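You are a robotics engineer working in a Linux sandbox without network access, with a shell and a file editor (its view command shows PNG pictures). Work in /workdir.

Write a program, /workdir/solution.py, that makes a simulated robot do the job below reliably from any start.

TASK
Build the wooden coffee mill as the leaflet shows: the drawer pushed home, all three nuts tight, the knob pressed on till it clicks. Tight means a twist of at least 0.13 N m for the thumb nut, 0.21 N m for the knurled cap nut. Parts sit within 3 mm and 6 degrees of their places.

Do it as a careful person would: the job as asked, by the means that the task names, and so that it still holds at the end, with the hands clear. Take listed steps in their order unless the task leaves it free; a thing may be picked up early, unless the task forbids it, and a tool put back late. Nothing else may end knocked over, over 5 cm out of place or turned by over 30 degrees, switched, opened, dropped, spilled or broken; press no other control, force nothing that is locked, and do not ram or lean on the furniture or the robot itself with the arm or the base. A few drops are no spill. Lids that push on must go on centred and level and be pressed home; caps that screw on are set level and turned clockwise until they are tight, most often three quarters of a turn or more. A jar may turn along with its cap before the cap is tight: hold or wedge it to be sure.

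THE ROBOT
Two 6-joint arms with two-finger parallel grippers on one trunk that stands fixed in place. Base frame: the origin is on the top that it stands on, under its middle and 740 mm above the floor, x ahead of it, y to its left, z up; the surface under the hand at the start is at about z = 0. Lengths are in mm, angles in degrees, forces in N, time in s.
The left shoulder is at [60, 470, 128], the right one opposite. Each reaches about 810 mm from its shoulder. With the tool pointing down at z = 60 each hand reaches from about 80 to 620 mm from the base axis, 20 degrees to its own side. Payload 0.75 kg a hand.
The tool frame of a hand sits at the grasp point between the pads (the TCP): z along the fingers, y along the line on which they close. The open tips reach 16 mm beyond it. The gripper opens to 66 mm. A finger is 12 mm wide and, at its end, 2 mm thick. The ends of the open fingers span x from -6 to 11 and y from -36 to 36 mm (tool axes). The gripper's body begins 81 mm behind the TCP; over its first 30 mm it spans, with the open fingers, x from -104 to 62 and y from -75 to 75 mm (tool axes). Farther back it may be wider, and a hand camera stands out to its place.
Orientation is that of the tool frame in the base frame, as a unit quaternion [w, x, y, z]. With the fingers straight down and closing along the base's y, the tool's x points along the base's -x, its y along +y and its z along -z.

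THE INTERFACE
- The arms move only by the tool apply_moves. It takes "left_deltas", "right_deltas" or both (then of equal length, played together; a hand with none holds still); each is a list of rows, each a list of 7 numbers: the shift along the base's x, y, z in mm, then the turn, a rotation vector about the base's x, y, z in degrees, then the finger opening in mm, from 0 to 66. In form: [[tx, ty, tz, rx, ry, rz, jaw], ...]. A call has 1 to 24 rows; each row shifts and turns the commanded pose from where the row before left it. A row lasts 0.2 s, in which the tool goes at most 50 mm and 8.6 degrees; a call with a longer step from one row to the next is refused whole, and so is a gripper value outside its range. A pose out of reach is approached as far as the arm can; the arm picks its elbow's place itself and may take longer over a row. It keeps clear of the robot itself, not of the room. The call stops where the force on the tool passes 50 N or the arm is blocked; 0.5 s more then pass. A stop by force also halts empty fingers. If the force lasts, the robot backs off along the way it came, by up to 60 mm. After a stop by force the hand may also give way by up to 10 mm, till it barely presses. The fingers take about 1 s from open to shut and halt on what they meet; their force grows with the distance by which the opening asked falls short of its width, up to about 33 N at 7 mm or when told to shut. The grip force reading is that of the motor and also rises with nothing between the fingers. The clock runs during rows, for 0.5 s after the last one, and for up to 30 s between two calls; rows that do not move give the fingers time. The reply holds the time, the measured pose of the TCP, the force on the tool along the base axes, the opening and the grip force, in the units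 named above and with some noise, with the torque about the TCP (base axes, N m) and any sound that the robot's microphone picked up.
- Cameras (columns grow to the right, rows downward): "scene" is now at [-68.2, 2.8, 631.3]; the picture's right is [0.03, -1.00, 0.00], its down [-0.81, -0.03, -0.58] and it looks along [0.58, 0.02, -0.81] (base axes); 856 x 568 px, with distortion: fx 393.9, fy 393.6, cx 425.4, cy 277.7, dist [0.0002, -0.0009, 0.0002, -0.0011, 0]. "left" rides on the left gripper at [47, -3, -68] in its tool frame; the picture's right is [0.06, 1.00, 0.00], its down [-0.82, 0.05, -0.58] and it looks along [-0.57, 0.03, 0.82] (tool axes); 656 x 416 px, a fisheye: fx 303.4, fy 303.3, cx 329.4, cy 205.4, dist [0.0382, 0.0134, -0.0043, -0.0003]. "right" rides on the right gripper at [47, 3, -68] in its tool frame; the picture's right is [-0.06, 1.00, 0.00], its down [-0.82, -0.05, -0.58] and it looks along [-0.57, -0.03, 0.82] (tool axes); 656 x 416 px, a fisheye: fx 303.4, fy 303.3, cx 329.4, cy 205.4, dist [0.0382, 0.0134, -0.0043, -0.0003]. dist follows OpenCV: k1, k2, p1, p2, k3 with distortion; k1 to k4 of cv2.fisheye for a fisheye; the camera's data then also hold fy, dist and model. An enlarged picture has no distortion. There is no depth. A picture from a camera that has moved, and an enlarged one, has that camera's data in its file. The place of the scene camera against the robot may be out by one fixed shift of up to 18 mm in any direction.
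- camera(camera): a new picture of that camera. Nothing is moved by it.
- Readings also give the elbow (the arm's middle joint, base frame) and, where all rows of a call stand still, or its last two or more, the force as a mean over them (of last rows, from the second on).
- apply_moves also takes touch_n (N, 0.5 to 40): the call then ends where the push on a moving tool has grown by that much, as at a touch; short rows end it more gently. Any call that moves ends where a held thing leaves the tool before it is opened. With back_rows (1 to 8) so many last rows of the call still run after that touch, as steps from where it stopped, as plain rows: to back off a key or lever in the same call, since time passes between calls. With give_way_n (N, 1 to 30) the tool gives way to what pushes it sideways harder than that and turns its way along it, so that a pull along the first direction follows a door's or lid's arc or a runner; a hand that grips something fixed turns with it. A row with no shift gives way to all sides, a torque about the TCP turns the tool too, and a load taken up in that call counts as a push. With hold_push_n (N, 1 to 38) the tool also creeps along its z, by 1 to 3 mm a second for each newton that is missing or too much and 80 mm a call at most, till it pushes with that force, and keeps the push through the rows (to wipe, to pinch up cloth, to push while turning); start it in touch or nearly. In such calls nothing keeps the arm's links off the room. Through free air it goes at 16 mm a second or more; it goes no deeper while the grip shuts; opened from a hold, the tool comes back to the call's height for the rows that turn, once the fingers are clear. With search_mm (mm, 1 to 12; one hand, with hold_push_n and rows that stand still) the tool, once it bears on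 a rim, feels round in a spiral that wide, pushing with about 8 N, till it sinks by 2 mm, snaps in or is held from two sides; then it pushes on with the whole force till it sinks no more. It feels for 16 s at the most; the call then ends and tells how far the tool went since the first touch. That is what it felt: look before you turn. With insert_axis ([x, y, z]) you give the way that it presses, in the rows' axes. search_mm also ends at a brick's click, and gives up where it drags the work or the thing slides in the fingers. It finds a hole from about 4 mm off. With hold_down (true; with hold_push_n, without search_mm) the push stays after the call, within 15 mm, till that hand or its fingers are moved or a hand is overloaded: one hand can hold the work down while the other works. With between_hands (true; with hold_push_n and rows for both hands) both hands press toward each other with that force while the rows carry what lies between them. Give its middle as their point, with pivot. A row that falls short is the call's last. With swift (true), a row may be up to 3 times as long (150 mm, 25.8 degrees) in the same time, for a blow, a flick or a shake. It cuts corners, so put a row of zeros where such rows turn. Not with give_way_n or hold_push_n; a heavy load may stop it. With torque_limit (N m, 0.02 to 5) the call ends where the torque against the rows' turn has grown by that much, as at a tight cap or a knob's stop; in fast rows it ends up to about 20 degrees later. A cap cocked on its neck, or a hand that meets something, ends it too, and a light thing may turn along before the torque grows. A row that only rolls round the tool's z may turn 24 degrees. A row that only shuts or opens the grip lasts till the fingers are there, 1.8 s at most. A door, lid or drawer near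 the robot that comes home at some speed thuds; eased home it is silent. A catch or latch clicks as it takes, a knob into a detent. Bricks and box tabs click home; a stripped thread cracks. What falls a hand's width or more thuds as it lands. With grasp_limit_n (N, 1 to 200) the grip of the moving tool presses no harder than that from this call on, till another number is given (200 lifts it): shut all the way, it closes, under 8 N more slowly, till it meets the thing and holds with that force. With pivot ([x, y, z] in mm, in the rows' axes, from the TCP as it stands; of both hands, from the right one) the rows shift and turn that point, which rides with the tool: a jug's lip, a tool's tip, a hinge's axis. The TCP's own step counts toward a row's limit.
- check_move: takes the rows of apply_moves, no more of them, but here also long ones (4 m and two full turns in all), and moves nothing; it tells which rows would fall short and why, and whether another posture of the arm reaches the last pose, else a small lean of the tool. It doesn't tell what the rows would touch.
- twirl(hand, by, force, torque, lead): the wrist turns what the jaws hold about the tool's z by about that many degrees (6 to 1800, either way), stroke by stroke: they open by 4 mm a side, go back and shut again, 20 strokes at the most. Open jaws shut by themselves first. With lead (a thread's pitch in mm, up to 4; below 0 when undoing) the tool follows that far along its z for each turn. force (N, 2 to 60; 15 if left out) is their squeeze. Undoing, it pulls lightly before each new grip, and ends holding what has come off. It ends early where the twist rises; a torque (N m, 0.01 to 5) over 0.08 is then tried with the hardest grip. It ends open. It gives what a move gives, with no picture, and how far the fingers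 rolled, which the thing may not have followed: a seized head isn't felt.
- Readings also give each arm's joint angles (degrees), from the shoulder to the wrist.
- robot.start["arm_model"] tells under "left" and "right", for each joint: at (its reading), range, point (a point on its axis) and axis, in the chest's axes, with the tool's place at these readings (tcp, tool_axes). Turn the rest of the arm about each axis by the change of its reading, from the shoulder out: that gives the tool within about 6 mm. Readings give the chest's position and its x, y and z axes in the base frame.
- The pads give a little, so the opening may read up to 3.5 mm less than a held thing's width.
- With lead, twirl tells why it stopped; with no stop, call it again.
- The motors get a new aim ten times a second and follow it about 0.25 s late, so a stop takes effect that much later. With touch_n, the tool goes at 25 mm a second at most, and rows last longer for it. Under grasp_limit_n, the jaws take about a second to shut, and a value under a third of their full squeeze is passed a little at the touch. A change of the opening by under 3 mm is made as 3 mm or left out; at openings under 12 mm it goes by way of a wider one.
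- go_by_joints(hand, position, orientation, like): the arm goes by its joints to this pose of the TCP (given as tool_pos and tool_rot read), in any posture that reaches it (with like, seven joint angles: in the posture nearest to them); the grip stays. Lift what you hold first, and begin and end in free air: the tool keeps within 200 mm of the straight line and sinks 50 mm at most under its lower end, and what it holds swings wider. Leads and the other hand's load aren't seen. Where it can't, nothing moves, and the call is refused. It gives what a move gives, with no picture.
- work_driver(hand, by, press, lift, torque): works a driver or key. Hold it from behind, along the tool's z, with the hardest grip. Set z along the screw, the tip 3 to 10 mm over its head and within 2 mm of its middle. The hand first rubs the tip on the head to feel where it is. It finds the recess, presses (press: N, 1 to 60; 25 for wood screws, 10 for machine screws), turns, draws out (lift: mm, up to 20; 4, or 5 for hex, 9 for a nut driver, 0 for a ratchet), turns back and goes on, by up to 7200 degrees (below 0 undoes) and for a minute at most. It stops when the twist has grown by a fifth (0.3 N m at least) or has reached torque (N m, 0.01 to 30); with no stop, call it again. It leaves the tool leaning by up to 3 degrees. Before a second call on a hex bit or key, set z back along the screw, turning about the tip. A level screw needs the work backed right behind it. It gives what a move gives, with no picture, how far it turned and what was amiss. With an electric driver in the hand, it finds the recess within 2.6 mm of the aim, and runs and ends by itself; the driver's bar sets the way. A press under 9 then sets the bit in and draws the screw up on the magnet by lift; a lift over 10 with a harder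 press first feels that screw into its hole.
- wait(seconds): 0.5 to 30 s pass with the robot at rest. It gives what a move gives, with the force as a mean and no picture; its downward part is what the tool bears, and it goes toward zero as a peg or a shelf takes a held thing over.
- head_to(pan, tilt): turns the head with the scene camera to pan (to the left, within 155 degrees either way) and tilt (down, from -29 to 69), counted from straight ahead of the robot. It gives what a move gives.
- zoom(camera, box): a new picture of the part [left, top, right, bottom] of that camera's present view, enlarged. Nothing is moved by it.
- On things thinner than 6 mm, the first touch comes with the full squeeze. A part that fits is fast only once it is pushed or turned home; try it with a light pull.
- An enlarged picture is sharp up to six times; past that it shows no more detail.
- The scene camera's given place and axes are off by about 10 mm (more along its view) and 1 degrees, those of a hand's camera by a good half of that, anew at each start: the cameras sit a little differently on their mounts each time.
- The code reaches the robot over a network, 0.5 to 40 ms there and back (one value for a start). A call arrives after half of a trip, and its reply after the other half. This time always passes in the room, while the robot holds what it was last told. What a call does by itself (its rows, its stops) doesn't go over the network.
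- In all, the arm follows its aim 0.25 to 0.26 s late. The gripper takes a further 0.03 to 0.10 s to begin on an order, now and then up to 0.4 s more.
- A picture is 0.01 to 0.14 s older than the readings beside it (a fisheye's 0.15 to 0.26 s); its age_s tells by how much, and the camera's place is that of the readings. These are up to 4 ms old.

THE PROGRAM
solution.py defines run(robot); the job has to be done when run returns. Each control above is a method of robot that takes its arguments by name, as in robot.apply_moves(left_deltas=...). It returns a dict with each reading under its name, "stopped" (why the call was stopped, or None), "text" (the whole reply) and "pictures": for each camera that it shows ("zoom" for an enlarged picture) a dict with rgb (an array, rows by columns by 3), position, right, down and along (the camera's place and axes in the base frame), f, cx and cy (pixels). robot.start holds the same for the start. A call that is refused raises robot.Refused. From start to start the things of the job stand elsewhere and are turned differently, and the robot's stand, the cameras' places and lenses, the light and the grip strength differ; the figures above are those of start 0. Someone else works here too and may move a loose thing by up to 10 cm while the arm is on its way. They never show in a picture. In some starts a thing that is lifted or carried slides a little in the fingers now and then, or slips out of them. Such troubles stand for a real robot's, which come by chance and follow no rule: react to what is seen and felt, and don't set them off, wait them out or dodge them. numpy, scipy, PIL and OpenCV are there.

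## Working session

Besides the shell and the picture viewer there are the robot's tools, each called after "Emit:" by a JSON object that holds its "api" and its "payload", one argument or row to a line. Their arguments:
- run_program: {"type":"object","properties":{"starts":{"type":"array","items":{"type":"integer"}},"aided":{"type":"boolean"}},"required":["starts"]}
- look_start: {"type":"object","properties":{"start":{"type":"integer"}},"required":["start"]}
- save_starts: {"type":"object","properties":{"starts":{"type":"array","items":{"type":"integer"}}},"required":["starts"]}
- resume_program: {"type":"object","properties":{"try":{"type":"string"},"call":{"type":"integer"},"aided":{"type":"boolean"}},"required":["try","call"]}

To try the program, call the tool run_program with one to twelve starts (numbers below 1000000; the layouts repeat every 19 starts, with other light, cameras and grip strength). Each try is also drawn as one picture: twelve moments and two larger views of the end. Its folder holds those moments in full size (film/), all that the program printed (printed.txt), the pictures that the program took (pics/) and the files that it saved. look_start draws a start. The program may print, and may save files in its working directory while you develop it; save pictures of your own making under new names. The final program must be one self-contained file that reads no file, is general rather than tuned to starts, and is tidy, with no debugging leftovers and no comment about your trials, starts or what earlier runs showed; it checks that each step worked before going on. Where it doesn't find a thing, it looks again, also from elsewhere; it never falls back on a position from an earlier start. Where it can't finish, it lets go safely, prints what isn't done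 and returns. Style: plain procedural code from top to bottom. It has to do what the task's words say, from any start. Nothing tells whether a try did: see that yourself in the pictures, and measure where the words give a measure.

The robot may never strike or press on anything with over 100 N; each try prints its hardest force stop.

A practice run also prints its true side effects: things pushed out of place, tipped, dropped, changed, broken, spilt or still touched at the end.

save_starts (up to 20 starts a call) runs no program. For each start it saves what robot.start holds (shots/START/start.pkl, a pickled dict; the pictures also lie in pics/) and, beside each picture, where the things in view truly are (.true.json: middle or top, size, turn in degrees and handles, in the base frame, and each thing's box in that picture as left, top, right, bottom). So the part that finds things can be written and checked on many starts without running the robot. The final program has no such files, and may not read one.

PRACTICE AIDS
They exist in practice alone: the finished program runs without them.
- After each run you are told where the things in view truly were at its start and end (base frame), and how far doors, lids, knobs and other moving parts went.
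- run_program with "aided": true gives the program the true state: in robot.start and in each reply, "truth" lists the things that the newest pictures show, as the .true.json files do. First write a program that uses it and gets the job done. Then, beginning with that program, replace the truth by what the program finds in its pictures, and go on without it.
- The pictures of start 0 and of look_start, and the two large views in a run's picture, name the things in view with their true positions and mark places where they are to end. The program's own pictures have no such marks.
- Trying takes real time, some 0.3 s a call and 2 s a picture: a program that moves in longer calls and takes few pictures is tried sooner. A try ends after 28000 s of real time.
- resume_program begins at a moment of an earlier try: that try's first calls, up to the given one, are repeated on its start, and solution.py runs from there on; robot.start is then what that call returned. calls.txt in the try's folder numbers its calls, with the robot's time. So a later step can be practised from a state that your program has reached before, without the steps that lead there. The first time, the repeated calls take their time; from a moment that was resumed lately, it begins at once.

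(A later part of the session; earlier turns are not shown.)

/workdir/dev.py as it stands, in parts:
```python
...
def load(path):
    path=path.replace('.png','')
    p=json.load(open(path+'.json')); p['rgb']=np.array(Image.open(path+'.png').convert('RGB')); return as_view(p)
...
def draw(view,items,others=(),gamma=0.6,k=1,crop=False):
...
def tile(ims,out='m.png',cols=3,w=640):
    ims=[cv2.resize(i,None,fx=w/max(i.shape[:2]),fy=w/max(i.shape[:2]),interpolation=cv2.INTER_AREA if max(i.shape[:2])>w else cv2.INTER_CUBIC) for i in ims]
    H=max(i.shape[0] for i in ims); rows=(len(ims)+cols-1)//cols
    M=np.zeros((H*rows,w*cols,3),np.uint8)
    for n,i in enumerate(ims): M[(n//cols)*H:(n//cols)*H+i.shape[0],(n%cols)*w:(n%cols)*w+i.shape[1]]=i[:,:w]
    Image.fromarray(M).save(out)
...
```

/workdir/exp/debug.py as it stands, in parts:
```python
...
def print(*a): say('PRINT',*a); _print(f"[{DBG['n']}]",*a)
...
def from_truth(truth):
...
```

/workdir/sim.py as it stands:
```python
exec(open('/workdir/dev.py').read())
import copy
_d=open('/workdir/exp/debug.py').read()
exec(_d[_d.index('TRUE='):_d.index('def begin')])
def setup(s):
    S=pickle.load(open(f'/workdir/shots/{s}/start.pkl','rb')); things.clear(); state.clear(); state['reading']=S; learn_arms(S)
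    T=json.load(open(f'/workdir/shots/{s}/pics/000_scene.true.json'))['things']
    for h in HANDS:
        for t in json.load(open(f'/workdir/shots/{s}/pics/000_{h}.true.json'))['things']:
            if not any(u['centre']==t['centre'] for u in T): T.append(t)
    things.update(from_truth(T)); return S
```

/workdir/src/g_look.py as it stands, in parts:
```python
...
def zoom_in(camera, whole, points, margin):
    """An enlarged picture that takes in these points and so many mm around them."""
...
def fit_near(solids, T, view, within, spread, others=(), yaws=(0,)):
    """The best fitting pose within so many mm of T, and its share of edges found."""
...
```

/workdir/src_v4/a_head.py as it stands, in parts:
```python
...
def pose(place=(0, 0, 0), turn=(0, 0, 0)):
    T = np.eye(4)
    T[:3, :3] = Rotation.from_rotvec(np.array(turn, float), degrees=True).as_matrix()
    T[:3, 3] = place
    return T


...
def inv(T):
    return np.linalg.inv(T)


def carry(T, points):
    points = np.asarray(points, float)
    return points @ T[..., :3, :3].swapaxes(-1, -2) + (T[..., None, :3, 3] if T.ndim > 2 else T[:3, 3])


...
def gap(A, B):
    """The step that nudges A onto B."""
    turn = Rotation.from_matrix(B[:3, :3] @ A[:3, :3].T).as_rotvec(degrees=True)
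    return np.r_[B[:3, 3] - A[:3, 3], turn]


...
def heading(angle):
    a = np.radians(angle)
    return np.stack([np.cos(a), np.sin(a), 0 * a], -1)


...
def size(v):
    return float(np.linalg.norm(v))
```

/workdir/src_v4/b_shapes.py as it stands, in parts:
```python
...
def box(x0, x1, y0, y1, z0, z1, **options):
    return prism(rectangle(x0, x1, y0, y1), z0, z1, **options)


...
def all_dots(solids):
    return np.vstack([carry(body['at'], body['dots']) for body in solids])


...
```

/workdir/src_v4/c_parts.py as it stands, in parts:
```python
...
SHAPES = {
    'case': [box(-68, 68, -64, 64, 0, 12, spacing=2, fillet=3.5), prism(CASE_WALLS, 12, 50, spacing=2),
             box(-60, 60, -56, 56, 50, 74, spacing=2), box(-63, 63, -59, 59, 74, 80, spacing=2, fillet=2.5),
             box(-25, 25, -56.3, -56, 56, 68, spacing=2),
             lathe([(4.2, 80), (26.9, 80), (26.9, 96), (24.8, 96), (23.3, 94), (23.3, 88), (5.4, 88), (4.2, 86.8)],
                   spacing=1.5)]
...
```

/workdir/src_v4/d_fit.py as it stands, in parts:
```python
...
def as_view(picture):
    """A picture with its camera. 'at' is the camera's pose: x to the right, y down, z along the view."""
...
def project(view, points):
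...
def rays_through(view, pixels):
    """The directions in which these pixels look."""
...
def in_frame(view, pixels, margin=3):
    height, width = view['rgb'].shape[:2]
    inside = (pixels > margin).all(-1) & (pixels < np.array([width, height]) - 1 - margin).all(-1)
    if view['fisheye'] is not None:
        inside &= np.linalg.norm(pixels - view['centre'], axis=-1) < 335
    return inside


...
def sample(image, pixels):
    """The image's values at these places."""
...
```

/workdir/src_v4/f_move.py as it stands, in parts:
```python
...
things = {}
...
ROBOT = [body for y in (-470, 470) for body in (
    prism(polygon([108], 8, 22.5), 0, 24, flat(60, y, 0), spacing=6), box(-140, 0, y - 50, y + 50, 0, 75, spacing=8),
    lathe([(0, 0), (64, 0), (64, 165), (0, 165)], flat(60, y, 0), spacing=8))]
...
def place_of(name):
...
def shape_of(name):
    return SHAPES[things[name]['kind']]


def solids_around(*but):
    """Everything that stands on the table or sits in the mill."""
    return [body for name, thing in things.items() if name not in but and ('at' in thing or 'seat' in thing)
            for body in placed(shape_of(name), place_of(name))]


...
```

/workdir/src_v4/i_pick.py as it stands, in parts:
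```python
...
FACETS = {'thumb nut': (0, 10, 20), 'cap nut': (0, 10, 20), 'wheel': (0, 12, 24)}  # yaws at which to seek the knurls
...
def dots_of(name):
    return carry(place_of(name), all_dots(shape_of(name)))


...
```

```bash
cd /workdir && cat > sc.py <<'E'
from sim import *
def scene(run):
    d=pickle.load(open(f'/workdir/runs/{run}/scene.pkl','rb'))
    for p in [d['whole']]+d['zooms']+d['pans']: p['rgb']=cv2.imdecode(p['rgb'],1)
    return d
def fake_zoom(d,box):
    W=as_view(d['whole']); k=min(856/(box[2]-box[0]),568/(box[3]-box[1]))
    w,h=int((box[2]-box[0])*k),int((box[3]-box[1])*k)
    p=dict(d['whole'],f=W['f']*k,cx=(W['centre'][0]-box[0]+.5)*k-.5,cy=(W['centre'][1]-box[1]+.5)*k-.5,rgb=np.zeros((h,w,3),np.uint8))
    v=as_view(p); pts=v['at'][:3,3]+500*rays_through(v,np.stack(np.meshgrid(np.arange(w),np.arange(h)),-1))
    for z in d['zooms']:
        if 'v' not in z: z['v']=as_view(z); z['v'].pop('tone')
        c=project(z['v'],pts[::8,::8])
        if in_frame(z['v'],c,-10).any():
            u=project(z['v'],pts); m=in_frame(z['v'],u,1); p['rgb'][m]=sample(z['rgb'],u[m])
    return p
E
python3 - <<'E'
from sc import *
ims=[]
for s in (0,3,8,9):
    d=scene(f'029_start{s}'); ims.append(d['whole']['rgb'])
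    z=d['zooms'][0]; print({k:v for k,v in d['whole'].items() if k!='rgb'}) if s==0 else 0
    print({k:(v if k!='rgb' else v.shape) for k,v in z.items()}) if s==0 else 0
tile(ims,cols=2,w=856)
E
```

```text
{'position': array([-83.5,   0.1, 617.4]), 'right': array([ 0., -1.,  0.]), 'down': array([-0.9 , -0.  , -0.44]), 'along': array([ 0.44,  0.  , -0.9 ]), 'f': 393.9, 'cx': 425.4, 'cy': 277.7, 'fy': 393.6, 'dist': array([ 0., -0.,  0., -0.,  0.]), 'model': 'radial', 'age_s': 0.104}
{'position': array([-83.5,   0.1, 617.4]), 'right': array([ 0., -1.,  0.]), 'down': array([-0.9 , -0.  , -0.44]), 'along': array([ 0.44,  0.  , -0.9 ]), 'f': 1529.8, 'cx': 1650.6, 'cy': 1079.7, 'age_s': 0.101, 'rgb': (569, 856, 3)}
```

View /workdir/m.png

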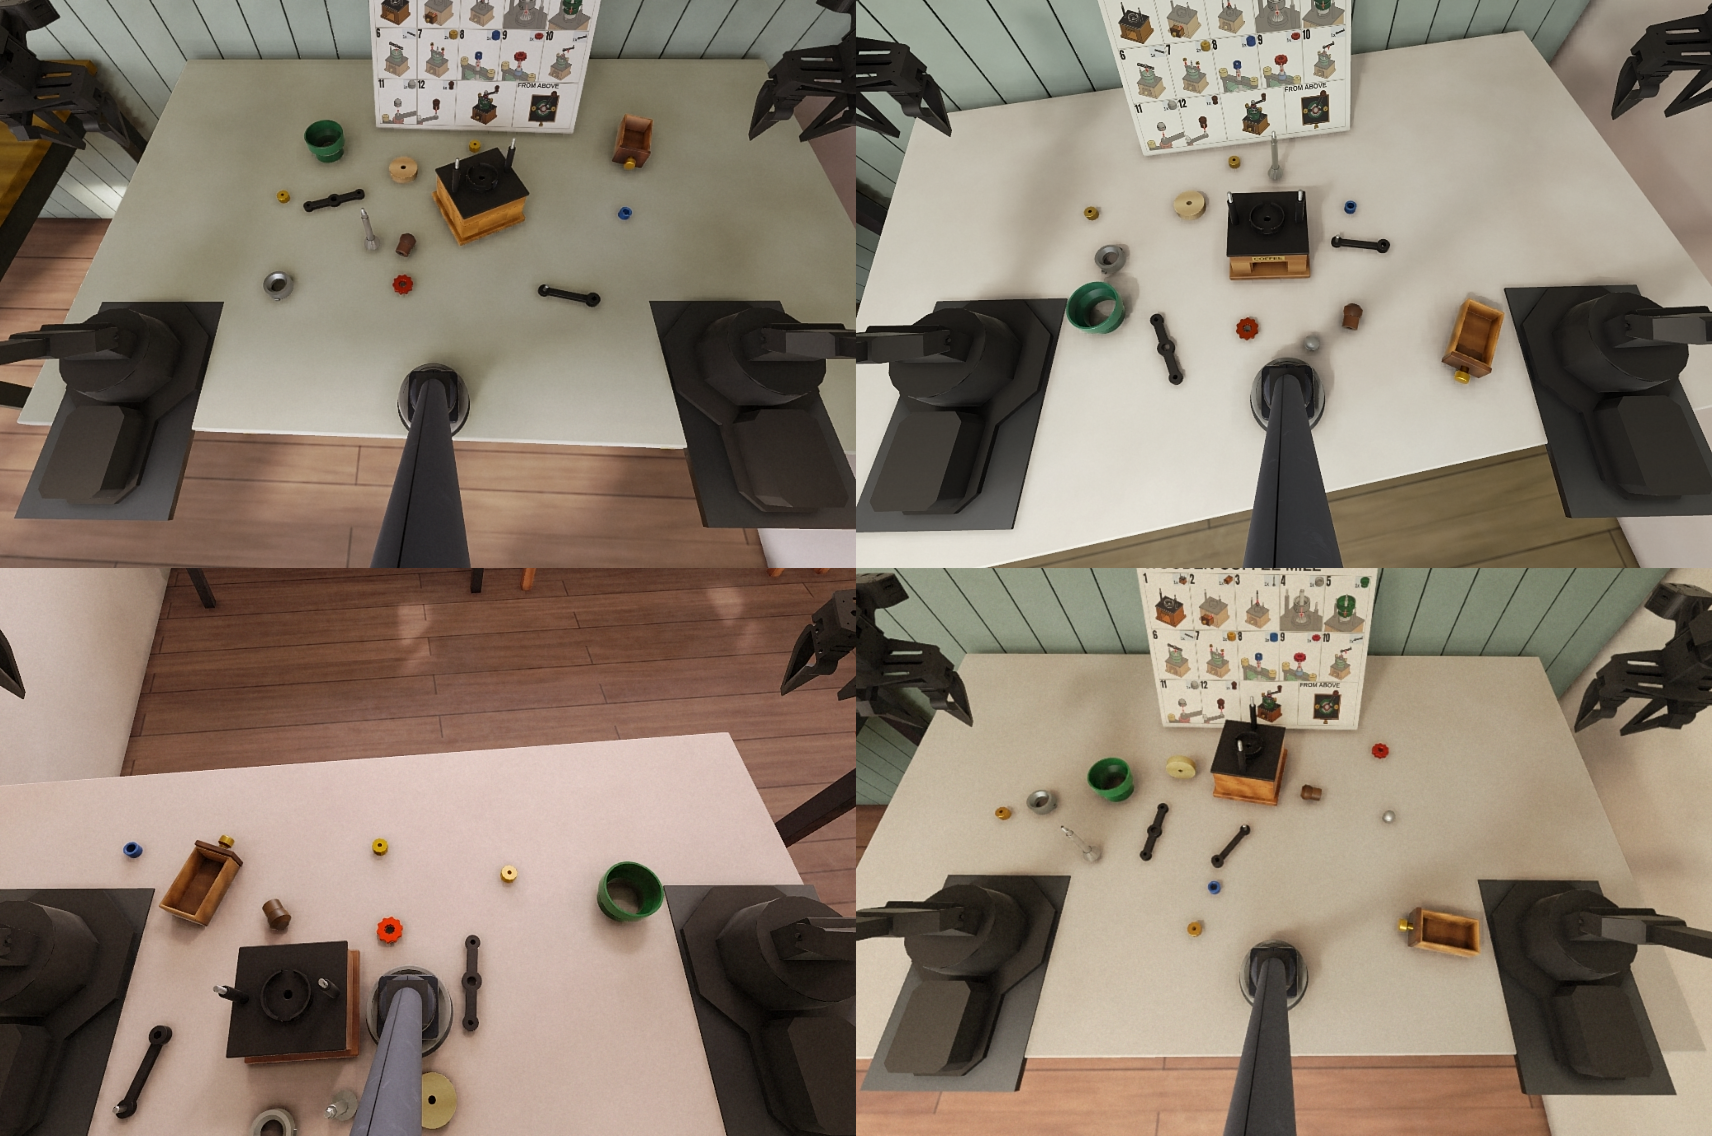

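```bash
cd /workdir && cat > an20.py <<'E'
from sc import *
def rests(kind):
    dots=all_dots(SHAPES[kind]); mid=dots.mean(0)
    axis=X if kind in('crank','bridge') else -Y
    turns=[pose(turn=a*axis) for a in range(360)]
    h=np.array([-carry(T,dots-mid)[:,2].min() for T in turns])
    return [(a,round(h[a],1)) for a in np.flatnonzero(h==ndimage.minimum_filter1d(h,31,mode='wrap'))]
for k in SHAPES: print(k,rests(k))
C={};ims=[]
for s in range(10):
    d=scene(f'029_start{s}'); setup(s); things.update(from_truth(d['truth'])) if s==3 else 0
    W=as_view(d['whole'])
    def ask(c,camera,box): return dict(pictures=dict(zoom=fake_zoom(d,box)))
    v=zoom_in('scene',W,dots_of('case'),50) if 0 else None
    import sim
    sim.ask=ask
    v=zoom_in('scene',W,dots_of('case'),50)
    at,sh=fit_near(SHAPES['case'],place_of('case'),v,50,(30,30,30,3,3,5)); K=place_of('case')@inv(at); W['at']=K@W['at']
    out=[]
    ring=heading(np.arange(0,360,5))[:,None]*np.arange(90,280,10)[:,None]; px=project(W,ring.reshape(-1,3)); px=px[in_frame(W,px)]
    tab=np.median(sample(W['rgb'],px),0); r=np.log((W['rgb']+12.)/(tab+12)); F=np.dstack([r.mean(2),r[...,0]-r[...,1],r[...,1]-r[...,2]])
    for n in things:
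        if n in('leaflet',) or not in_frame(W,project(W,dots_of(n))).all(): continue
        v=dict(zoom_in('scene',W,dots_of(n),25),at=W['at'])
        a,h=fit_near(shape_of(n),place_of(n),v,15,(30,30,1,.6,.6,20),solids_around(n)+ROBOT,FACETS.get(things[n]['kind'],(0,)))
        out.append(f"{n[:5]} {h:.2f} {size(gap(place_of(n),a)[:2]):.0f}")
        m=np.zeros(F.shape[:2],np.uint8)
        for b in (shape_of(n) if n!='case' else shape_of(n)[3:4]): cv2.fillConvexPoly(m,cv2.convexHull(project(W,carry(a,all_dots([b]))).round().astype(np.int32)),1)
        m=cv2.erode(m,np.ones((3,3)))
        if h>.15: C.setdefault(things[n]['kind'],[]).append(np.r_[np.median(F[m>0],0),F[m>0].std(0)])
    print(s,'case %.2f'%sh,gap(at,place_of('case')).round(1),tab,'|'.join(out))
    if 'leaflet' in things and s in(0,1,5,9):
        T=place_of('leaflet')@SHAPES['leaflet'][0]['at']; g=np.stack(np.meshgrid(np.arange(-250,250,.625),np.arange(330,-40,-.625)),-1)
        v=dict(zoom_in('scene',W,dots_of('leaflet'),40),at=W['at']); ims.append(sample(v['rgb'],project(v,carry(T,np.dstack([g,0*g[...,0]])))))
for k,c in C.items(): c=np.array(c); print(k,len(c),c[:,:3].mean(0),'between',c[:,:3].std(0),'within',c[:,3:].mean(0))
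tile(ims,cols=2,w=800)
E
python3 an20.py
```

```text
case [(np.int64(0), np.float64(54.7)), (np.int64(94), np.float64(64.9)), (np.int64(180), np.float64(101.3)), (np.int64(266), np.float64(64.8))]
drawer [(np.int64(0), np.float64(14.7)), (np.int64(90), np.float64(29.0)), (np.int64(180), np.float64(25.5)), (np.int64(270), np.float64(29.0))]
shaft [(np.int64(97), np.float64(9.3)), (np.int64(263), np.float64(9.1))]
ring [(np.int64(0), np.float64(8.7)), (np.int64(90), np.float64(22.9)), (np.int64(180), np.float64(10.2)), (np.int64(270), np.float64(22.9))]
hopper [(np.int64(0), np.float64(26.3)), (np.int64(75), np.float64(36.7)), (np.int64(180), np.float64(23.0)), (np.int64(285), np.float64(36.7))]
bridge [(np.int64(0), np.float64(4.9)), (np.int64(90), np.float64(12.8)), (np.int64(180), np.float64(5.2)), (np.int64(270), np.float64(13.0))]
thumb nut [(np.int64(0), np.float64(6.5)), (np.int64(90), np.float64(11.5)), (np.int64(180), np.float64(6.6)), (np.int64(270), np.float64(11.5))]
collar [(np.int64(0), np.float64(6.5)), (np.int64(90), np.float64(10.4)), (np.int64(180), np.float64(6.5)), (np.int64(270), np.float64(10.4))]
wheel [(np.int64(0), np.float64(3.7)), (np.int64(90), np.float64(17.9)), (np.int64(180), np.float64(5.3)), (np.int64(270), np.float64(17.9))]
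crank [(np.int64(0), np.float64(6.5)), (np.int64(90), np.float64(10.9)), (np.int64(270), np.float64(10.9))]
cap nut [(np.int64(0), np.float64(6.8)), (np.int64(90), np.float64(12.1)), (np.int64(116), np.float64(12.2)), (np.int64(147), np.float64(12.6)), (np.int64(180), np.float64(12.5)), (np.int64(213), np.float64(12.6)), (np.int64(244), np.float64(12.2)), (np.int64(270), np.float64(12.1))]
knob [(np.int64(0), np.float64(17.0)), (np.int64(84), np.float64(14.0)), (np.int64(180), np.float64(21.2)), (np.int64(275), np.float64(14.0))]
block [(np.int64(0), np.float64(7.9)), (np.int64(90), np.float64(27.0)), (np.int64(180), np.float64(8.1)), (np.int64(270), np.float64(27.0))]
leaflet [(np.int64(0), np.float64(133.2)), (np.int64(90), np.float64(210.0)), (np.int64(180), np.float64(133.2)), (np.int64(270), np.float64(210.0))]Traceback (most recent call last):
  File "/workdir/an20.py", line 24, in <module>
    v=dict(zoom_in('scene',W,dots_of(n),25),at=W['at'])
           ~~~~~~~^^^^^^^^^^^^^^^^^^^^^^^^^
  File "/workdir/src/g_look.py", line 14, in zoom_in
    return as_view(ask('zoom', camera=camera, box=[int(v) for v in corners.ravel()])['pictures']['zoom'])
                   ~~~^^^^^^^^^^^^^^^^^^^^^^^^^^^^^^^^^^^^^^^^^^^^^^^^^^^^^^^^^^^^^^
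  File "/workdir/an20.py", line 13, in ask
    def ask(c,camera,box): return dict(pictures=dict(zoom=fake_zoom(d,box)))
                                                          ~~~~~~~~~^^^^^^^
  File "/workdir/sc.py", line 15, in fake_zoom
    u=project(z['v'],pts); m=in_frame(z['v'],u,1); p['rgb'][m]=sample(z['rgb'],u[m])
                                                               ~~~~~~^^^^^^^^^^^^^^^
  File "/workdir/src/d_fit.py", line 53, in sample
    return values.reshape(padded.size // 2, -1)[:len(places)].reshape(pixels.shape[:-1] + (-1,))
           ~~~~~~~~~~~~~~~~~~~~~~~~~~~~~~~~~~~~~~~~~~~~~~~~~~~~~~~~~~^^^^^^^^^^^^^^^^^^^^^^^^^^^
ValueError: cannot reshape array of size 0 into shape (0,newaxis)
```

View /workdir/m.png

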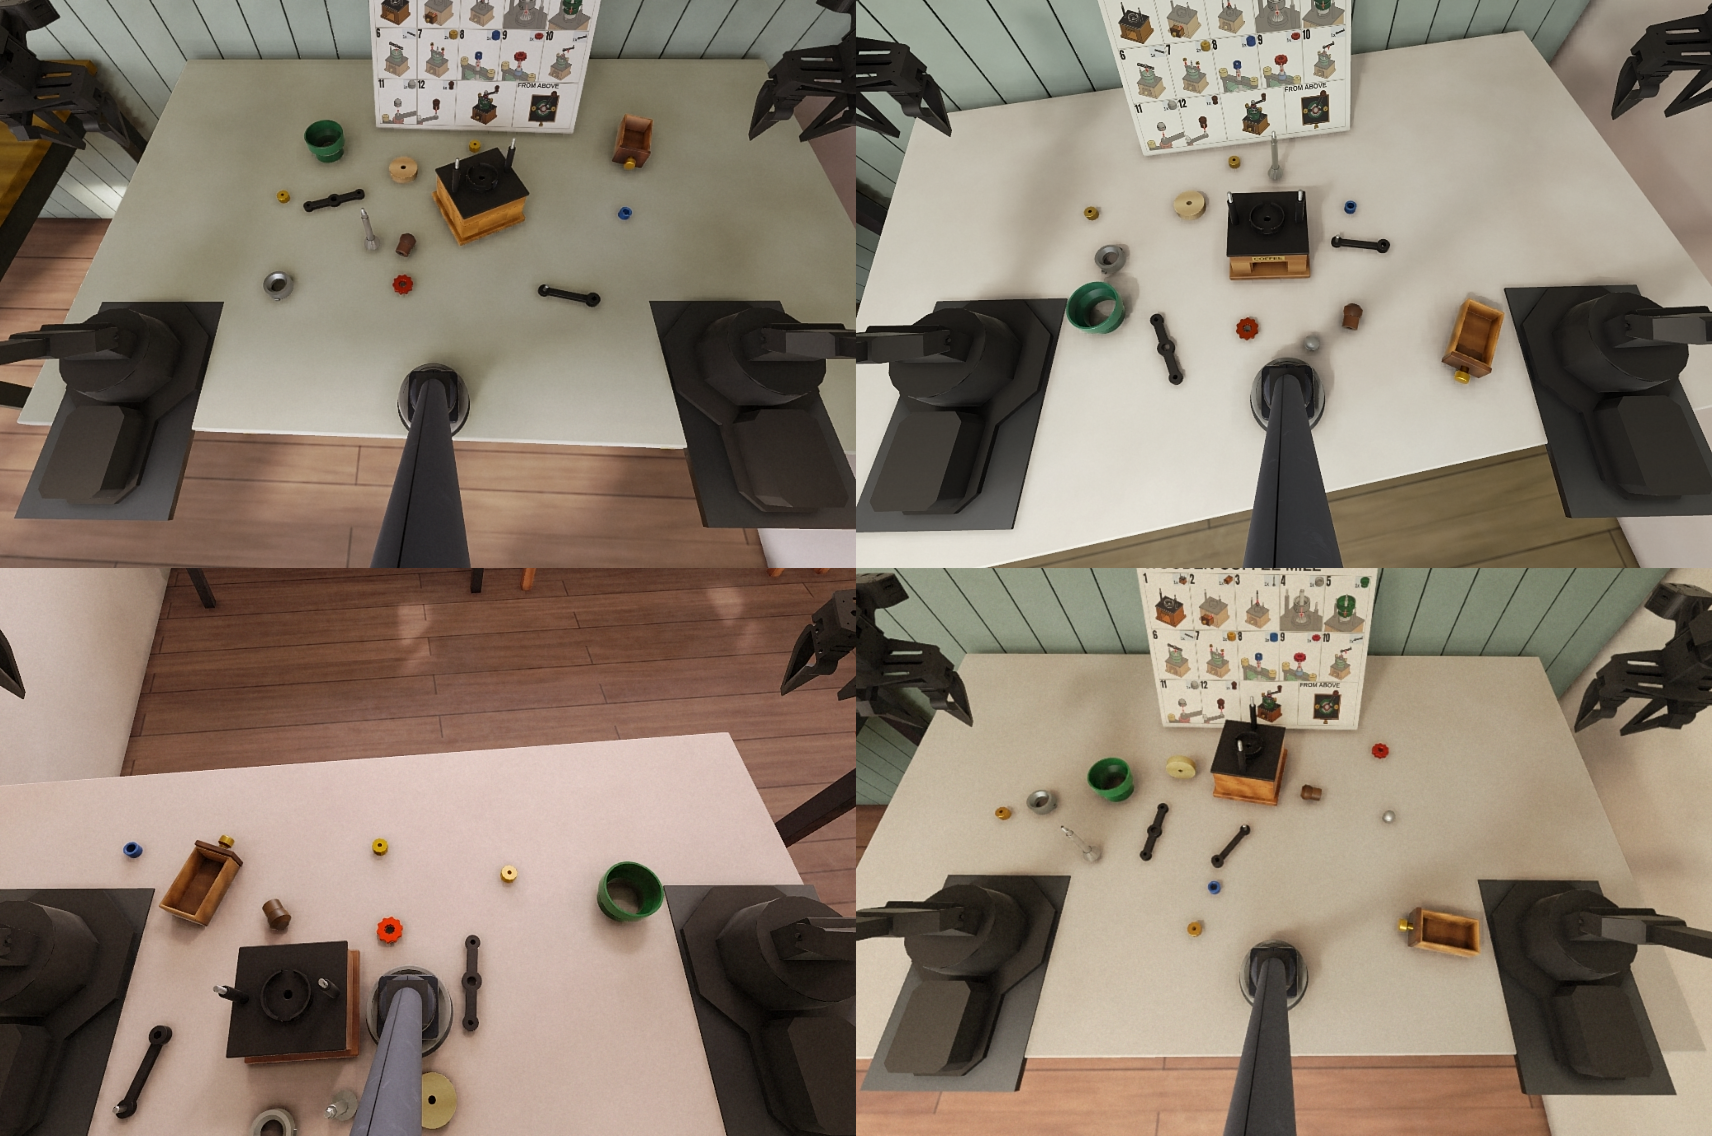

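```bash
cd /workdir && cat > ed.py <<'E'
def sub(path, old, new, cnt=1):
    path='/workdir/'+path; s=open(path).read(); assert old in s,(path,old); open(path,'w').write(s.replace(old,new,cnt))
def redef(path, name, new):
    import re
    path='/workdir/'+path; s=open(path).read(); a=s.index(f'def {name}('); m=re.search(r'\n\n\n(?=\S)',s[a:]); b=a+m.start() if m else len(s.rstrip('\n'))
    open(path,'w').write(s[:a]+new.strip('\n')+s[b:] if new else s[:a]+s[b+3:])
E
python3 - <<'E'
from ed import *
sub('src/d_fit.py',"return values.reshape(padded.size // 2, -1)[:len(places)].reshape(pixels.shape[:-1] + (-1,))","return values.reshape(padded.size // 2, -1)[:len(places)].reshape(pixels.shape[:-1] + image.shape[2:])")
E
sed -i 's/^for k in SHAPES: print.*//' an20.py; python3 an20.py
```

```text
0 case 0.40 [-7.6 15.1  4.2  1.6 -0.5  0.6] [157.  144.  124.5] case 0.38 0|shaft 0.37 1|ring 0.49 0|hoppe 0.48 1|bridg 0.64 1|colla 0.52 1|wheel 0.32 1|crank 0.58 1|drawe 0.48 1|thumb 0.51 0|thumb 0.42 1|cap n 0.45 1|knob 0.42 1|block 0.25 1
1 case 0.42 [-1.8 -9.7 23.1  0.3 -1.  -0.2] [162. 154. 150.] case 0.40 0|shaft 0.36 1|ring 0.46 1|hoppe 0.52 2|bridg 0.46 1|colla 0.54 0|wheel 0.33 1|crank 0.59 2|drawe 0.51 4|thumb 0.50 3|thumb 0.50 1|cap n 0.21 3|knob 0.39 3|block 0.28 2
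2 case 0.37 [ -5.7   5.7 -12.5  -0.7  -0.3  -0. ] [176. 163. 153.] case 0.37 0|shaft 0.26 3|ring 0.41 2|hoppe 0.52 4|bridg 0.57 2|colla 0.45 2|wheel 0.33 2|crank 0.46 2|drawe 0.43 3|thumb 0.43 3|thumb 0.43 3|cap n 0.18 1|knob 0.40 4|block 0.25 1
3 case 0.45 [ -4.8   3.9 -29.1   1.    0.7  -1.5] [200. 192. 179.] case 0.44 0|shaft 0.41 2|ring 0.45 2|hoppe 0.53 1|bridg 0.49 1|colla 0.54 1|wheel 0.32 1|crank 0.61 2|drawe 0.46 2|thumb 0.53 2|thumb 0.52 1|cap n 0.21 1|knob 0.39 2|block 0.23 2
4 case 0.40 [-3.2 -4.3 -0.8 -0.  -0.4  0. ] [149. 150. 146.] case 0.36 0|shaft 0.29 2|ring 0.36 1|hoppe 0.45 2|bridg 0.49 0|colla 0.43 3|wheel 0.32 2|crank 0.57 2|drawe 0.55 3|thumb 0.41 2|thumb 0.49 1|cap n 0.09 7|knob 0.27 2|block 0.20 1
5 case 0.34 [-9.9 11.5 -1.8  0.4  0.3  0.1] [175. 160. 153.] case 0.35 0|shaft 0.35 1|ring 0.41 2|hoppe 0.46 1|bridg 0.57 1|colla 0.43 1|wheel 0.29 1|crank 0.47 2|drawe 0.44 2|thumb 0.43 2|thumb 0.47 0|cap n 0.24 1|knob 0.39 2|block 0.28 0
6 case 0.37 [ 6.2 -7.4  6.  -0.9  0.1  0.8] [170. 169. 161.] case 0.34 0|shaft 0.28 1|ring 0.46 1|hoppe 0.53 3|bridg 0.50 2|colla 0.49 2|wheel 0.33 2|crank 0.54 2|drawe 0.35 3|thumb 0.44 1|thumb 0.46 2|cap n 0.15 1|knob 0.40 1|block 0.23 2
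7 case 0.45 [  9.5   0.2 -13.8   0.2   0.1  -0.3] [221. 216. 207.] case 0.44 0|shaft 0.44 1|ring 0.49 2|hoppe 0.58 1|bridg 0.52 1|colla 0.50 1|wheel 0.31 1|crank 0.58 1|drawe 0.55 3|thumb 0.53 2|thumb 0.58 2|cap n 0.26 1|knob 0.42 0|block 0.23 3
8 case 0.36 [ 24.6 -21.5 -15.8  -0.6   0.2  -0.7] [198. 173. 161.] case 0.34 0|shaft 0.24 1|hoppe 0.36 2|bridg 0.49 1|colla 0.53 3|wheel 0.36 2|crank 0.60 1|drawe 0.49 1|thumb 0.48 1|thumb 0.46 2|knob 0.48 2|block 0.25 2
9 case 0.35 [ 7.1 -9.1 12.3 -0.4  0.6  0.6] [189. 174. 151.] case 0.34 0|shaft 0.28 1|ring 0.41 1|hoppe 0.44 1|bridg 0.52 1|colla 0.40 1|wheel 0.32 1|crank 0.53 1|drawe 0.37 1|thumb 0.45 2|thumb 0.37 1|cap n 0.15 0|knob 0.29 1|block 0.21 1
case 10 [-1.5   0.04  0.03] between [0.1  0.02 0.01] within [0.29 0.05 0.07]
shaft 10 [-0.31  0.    0.03] between [0.14 0.02 0.03] within [0.14 0.02 0.02]
ring 9 [-0.47  0.    0.03] between [0.11 0.01 0.03] within [0.44 0.03 0.04]
hopper 10 [-1.19 -0.5   0.31] between [0.18 0.07 0.09] within [0.42 0.22 0.1 ]
bridge 10 [-1.36  0.05  0.04] between [0.16 0.02 0.02] within [0.26 0.04 0.04]
collar 10 [-0.81 -0.35 -0.45] between [0.17 0.09 0.09] within [0.45 0.13 0.11]
wheel 10 [-1.19  1.09  0.4 ] between [0.16 0.14 0.3 ] within [0.29 0.3  0.16]
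crank 10 [-1.45  0.04  0.04] between [0.1  0.03 0.02] within [0.35 0.03 0.04]
drawer 10 [-0.9   0.37  0.43] between [0.13 0.03 0.09] within [0.42 0.12 0.17]
thumb nut 20 [-0.69  0.21  0.94] between [0.2  0.07 0.28] within [0.28 0.08 0.3 ]
cap nut 8 [-0.47  0.    0.01] between [0.36 0.01 0.02] within [0.24 0.02 0.03]
knob 10 [-0.95  0.31  0.25] between [0.15 0.03 0.09] within [0.23 0.08 0.09]
block 10 [-0.19  0.07  0.28] between [0.12 0.03 0.04] within [0.21 0.03 0.08]
```

View /workdir/m.png

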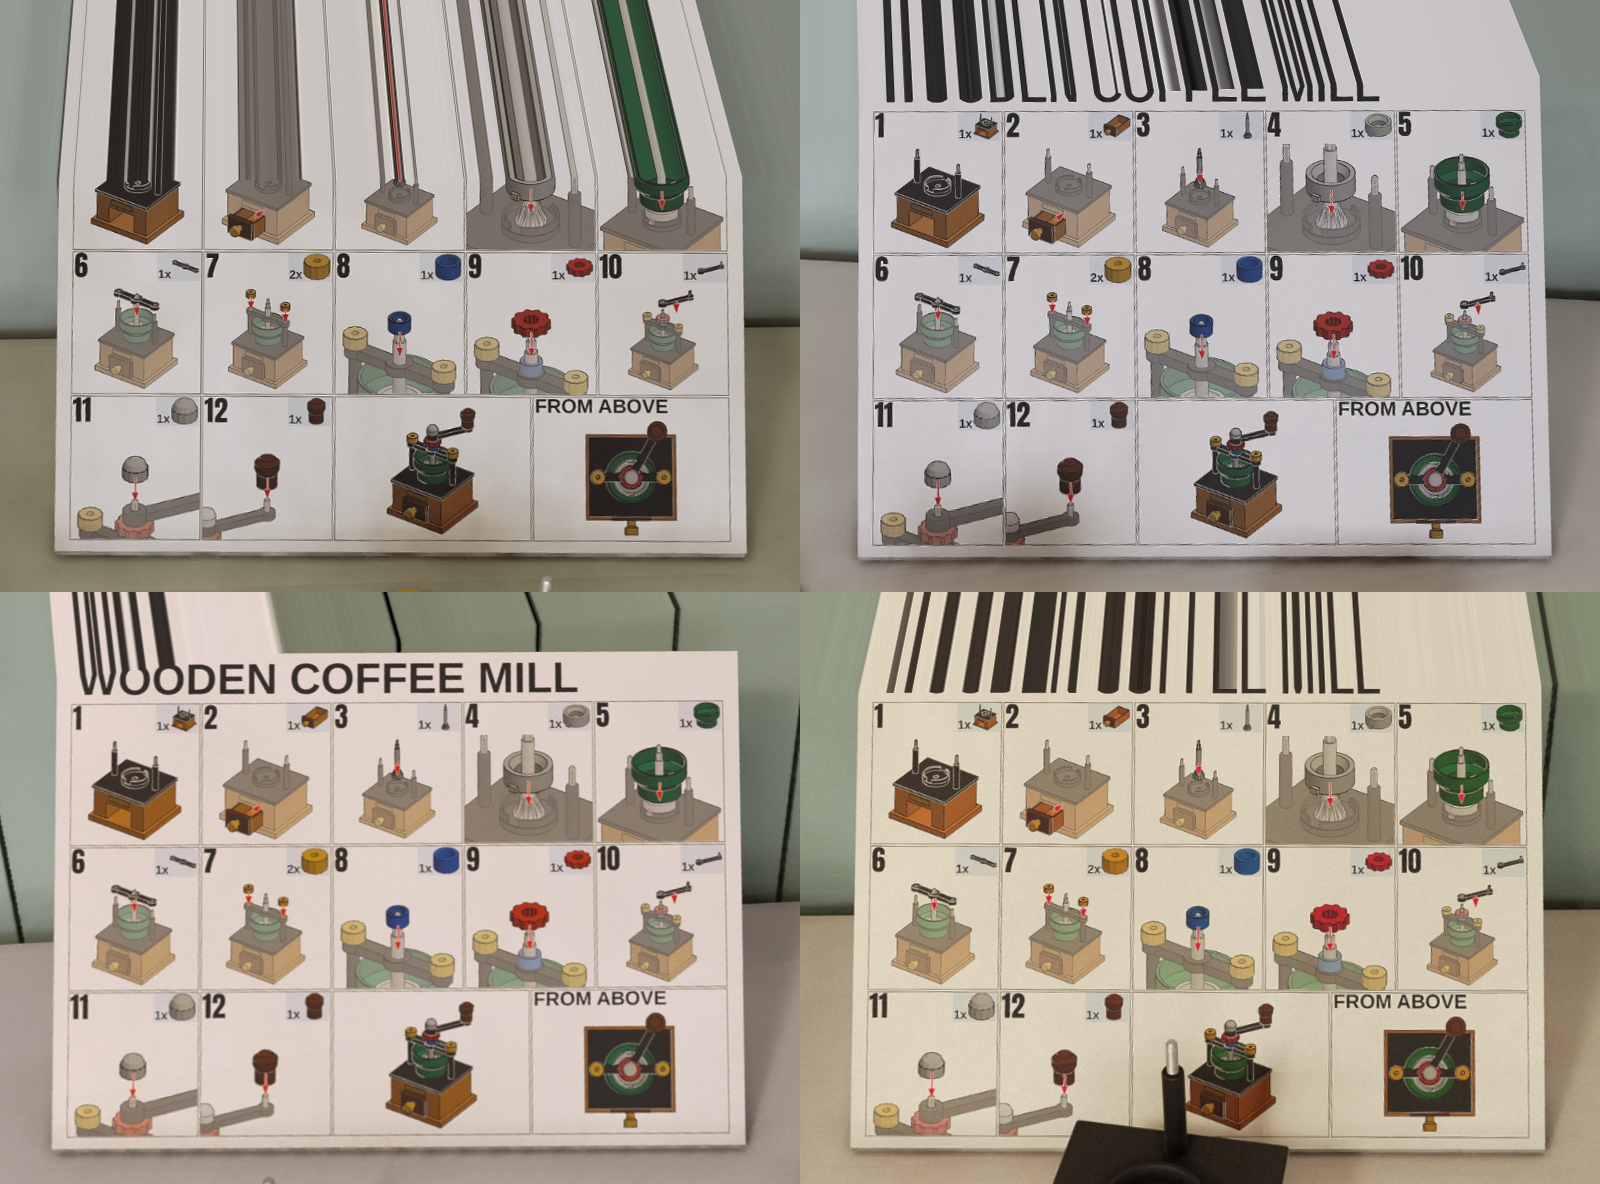

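```bash
cd /workdir && cat > an21.py <<'E'
from sc import *
import sim
ims=[];im2=[];im3=[]
for s in (1,2,3,4,5,6,7,9):
    d=scene(f'029_start{s}'); setup(s)
    W=as_view(d['whole']); sim.ask=lambda c,camera,box: dict(pictures=dict(zoom=fake_zoom(d,box)))
    v=zoom_in('scene',W,dots_of('case'),50)
    at,sh=fit_near(SHAPES['case'],place_of('case'),v,50,(30,30,30,3,3,5)); K=place_of('case')@inv(at); W['at']=K@W['at']
    v=dict(zoom_in('scene',W,dots_of('cap nut'),25),at=W['at']); c=project(v,dots_of('cap nut').mean(0)).astype(int)
    ims.append(v['rgb'][c[1]-75:c[1]+75,c[0]-75:c[0]+75]); im3.append(draw(v,[(SHAPES['cap nut'],place_of('cap nut'))],k=2)[2*c[1]-100:2*c[1]+100,2*c[0]-100:2*c[0]+100]); c=project(W,dots_of('cap nut').mean(0)).astype(int); im2.append(W['rgb'][c[1]-18:c[1]+18,c[0]-18:c[0]+18])
tile(ims+im2+im3,cols=8,w=180)
E
python3 an21.py
```

```text
(no output)
```

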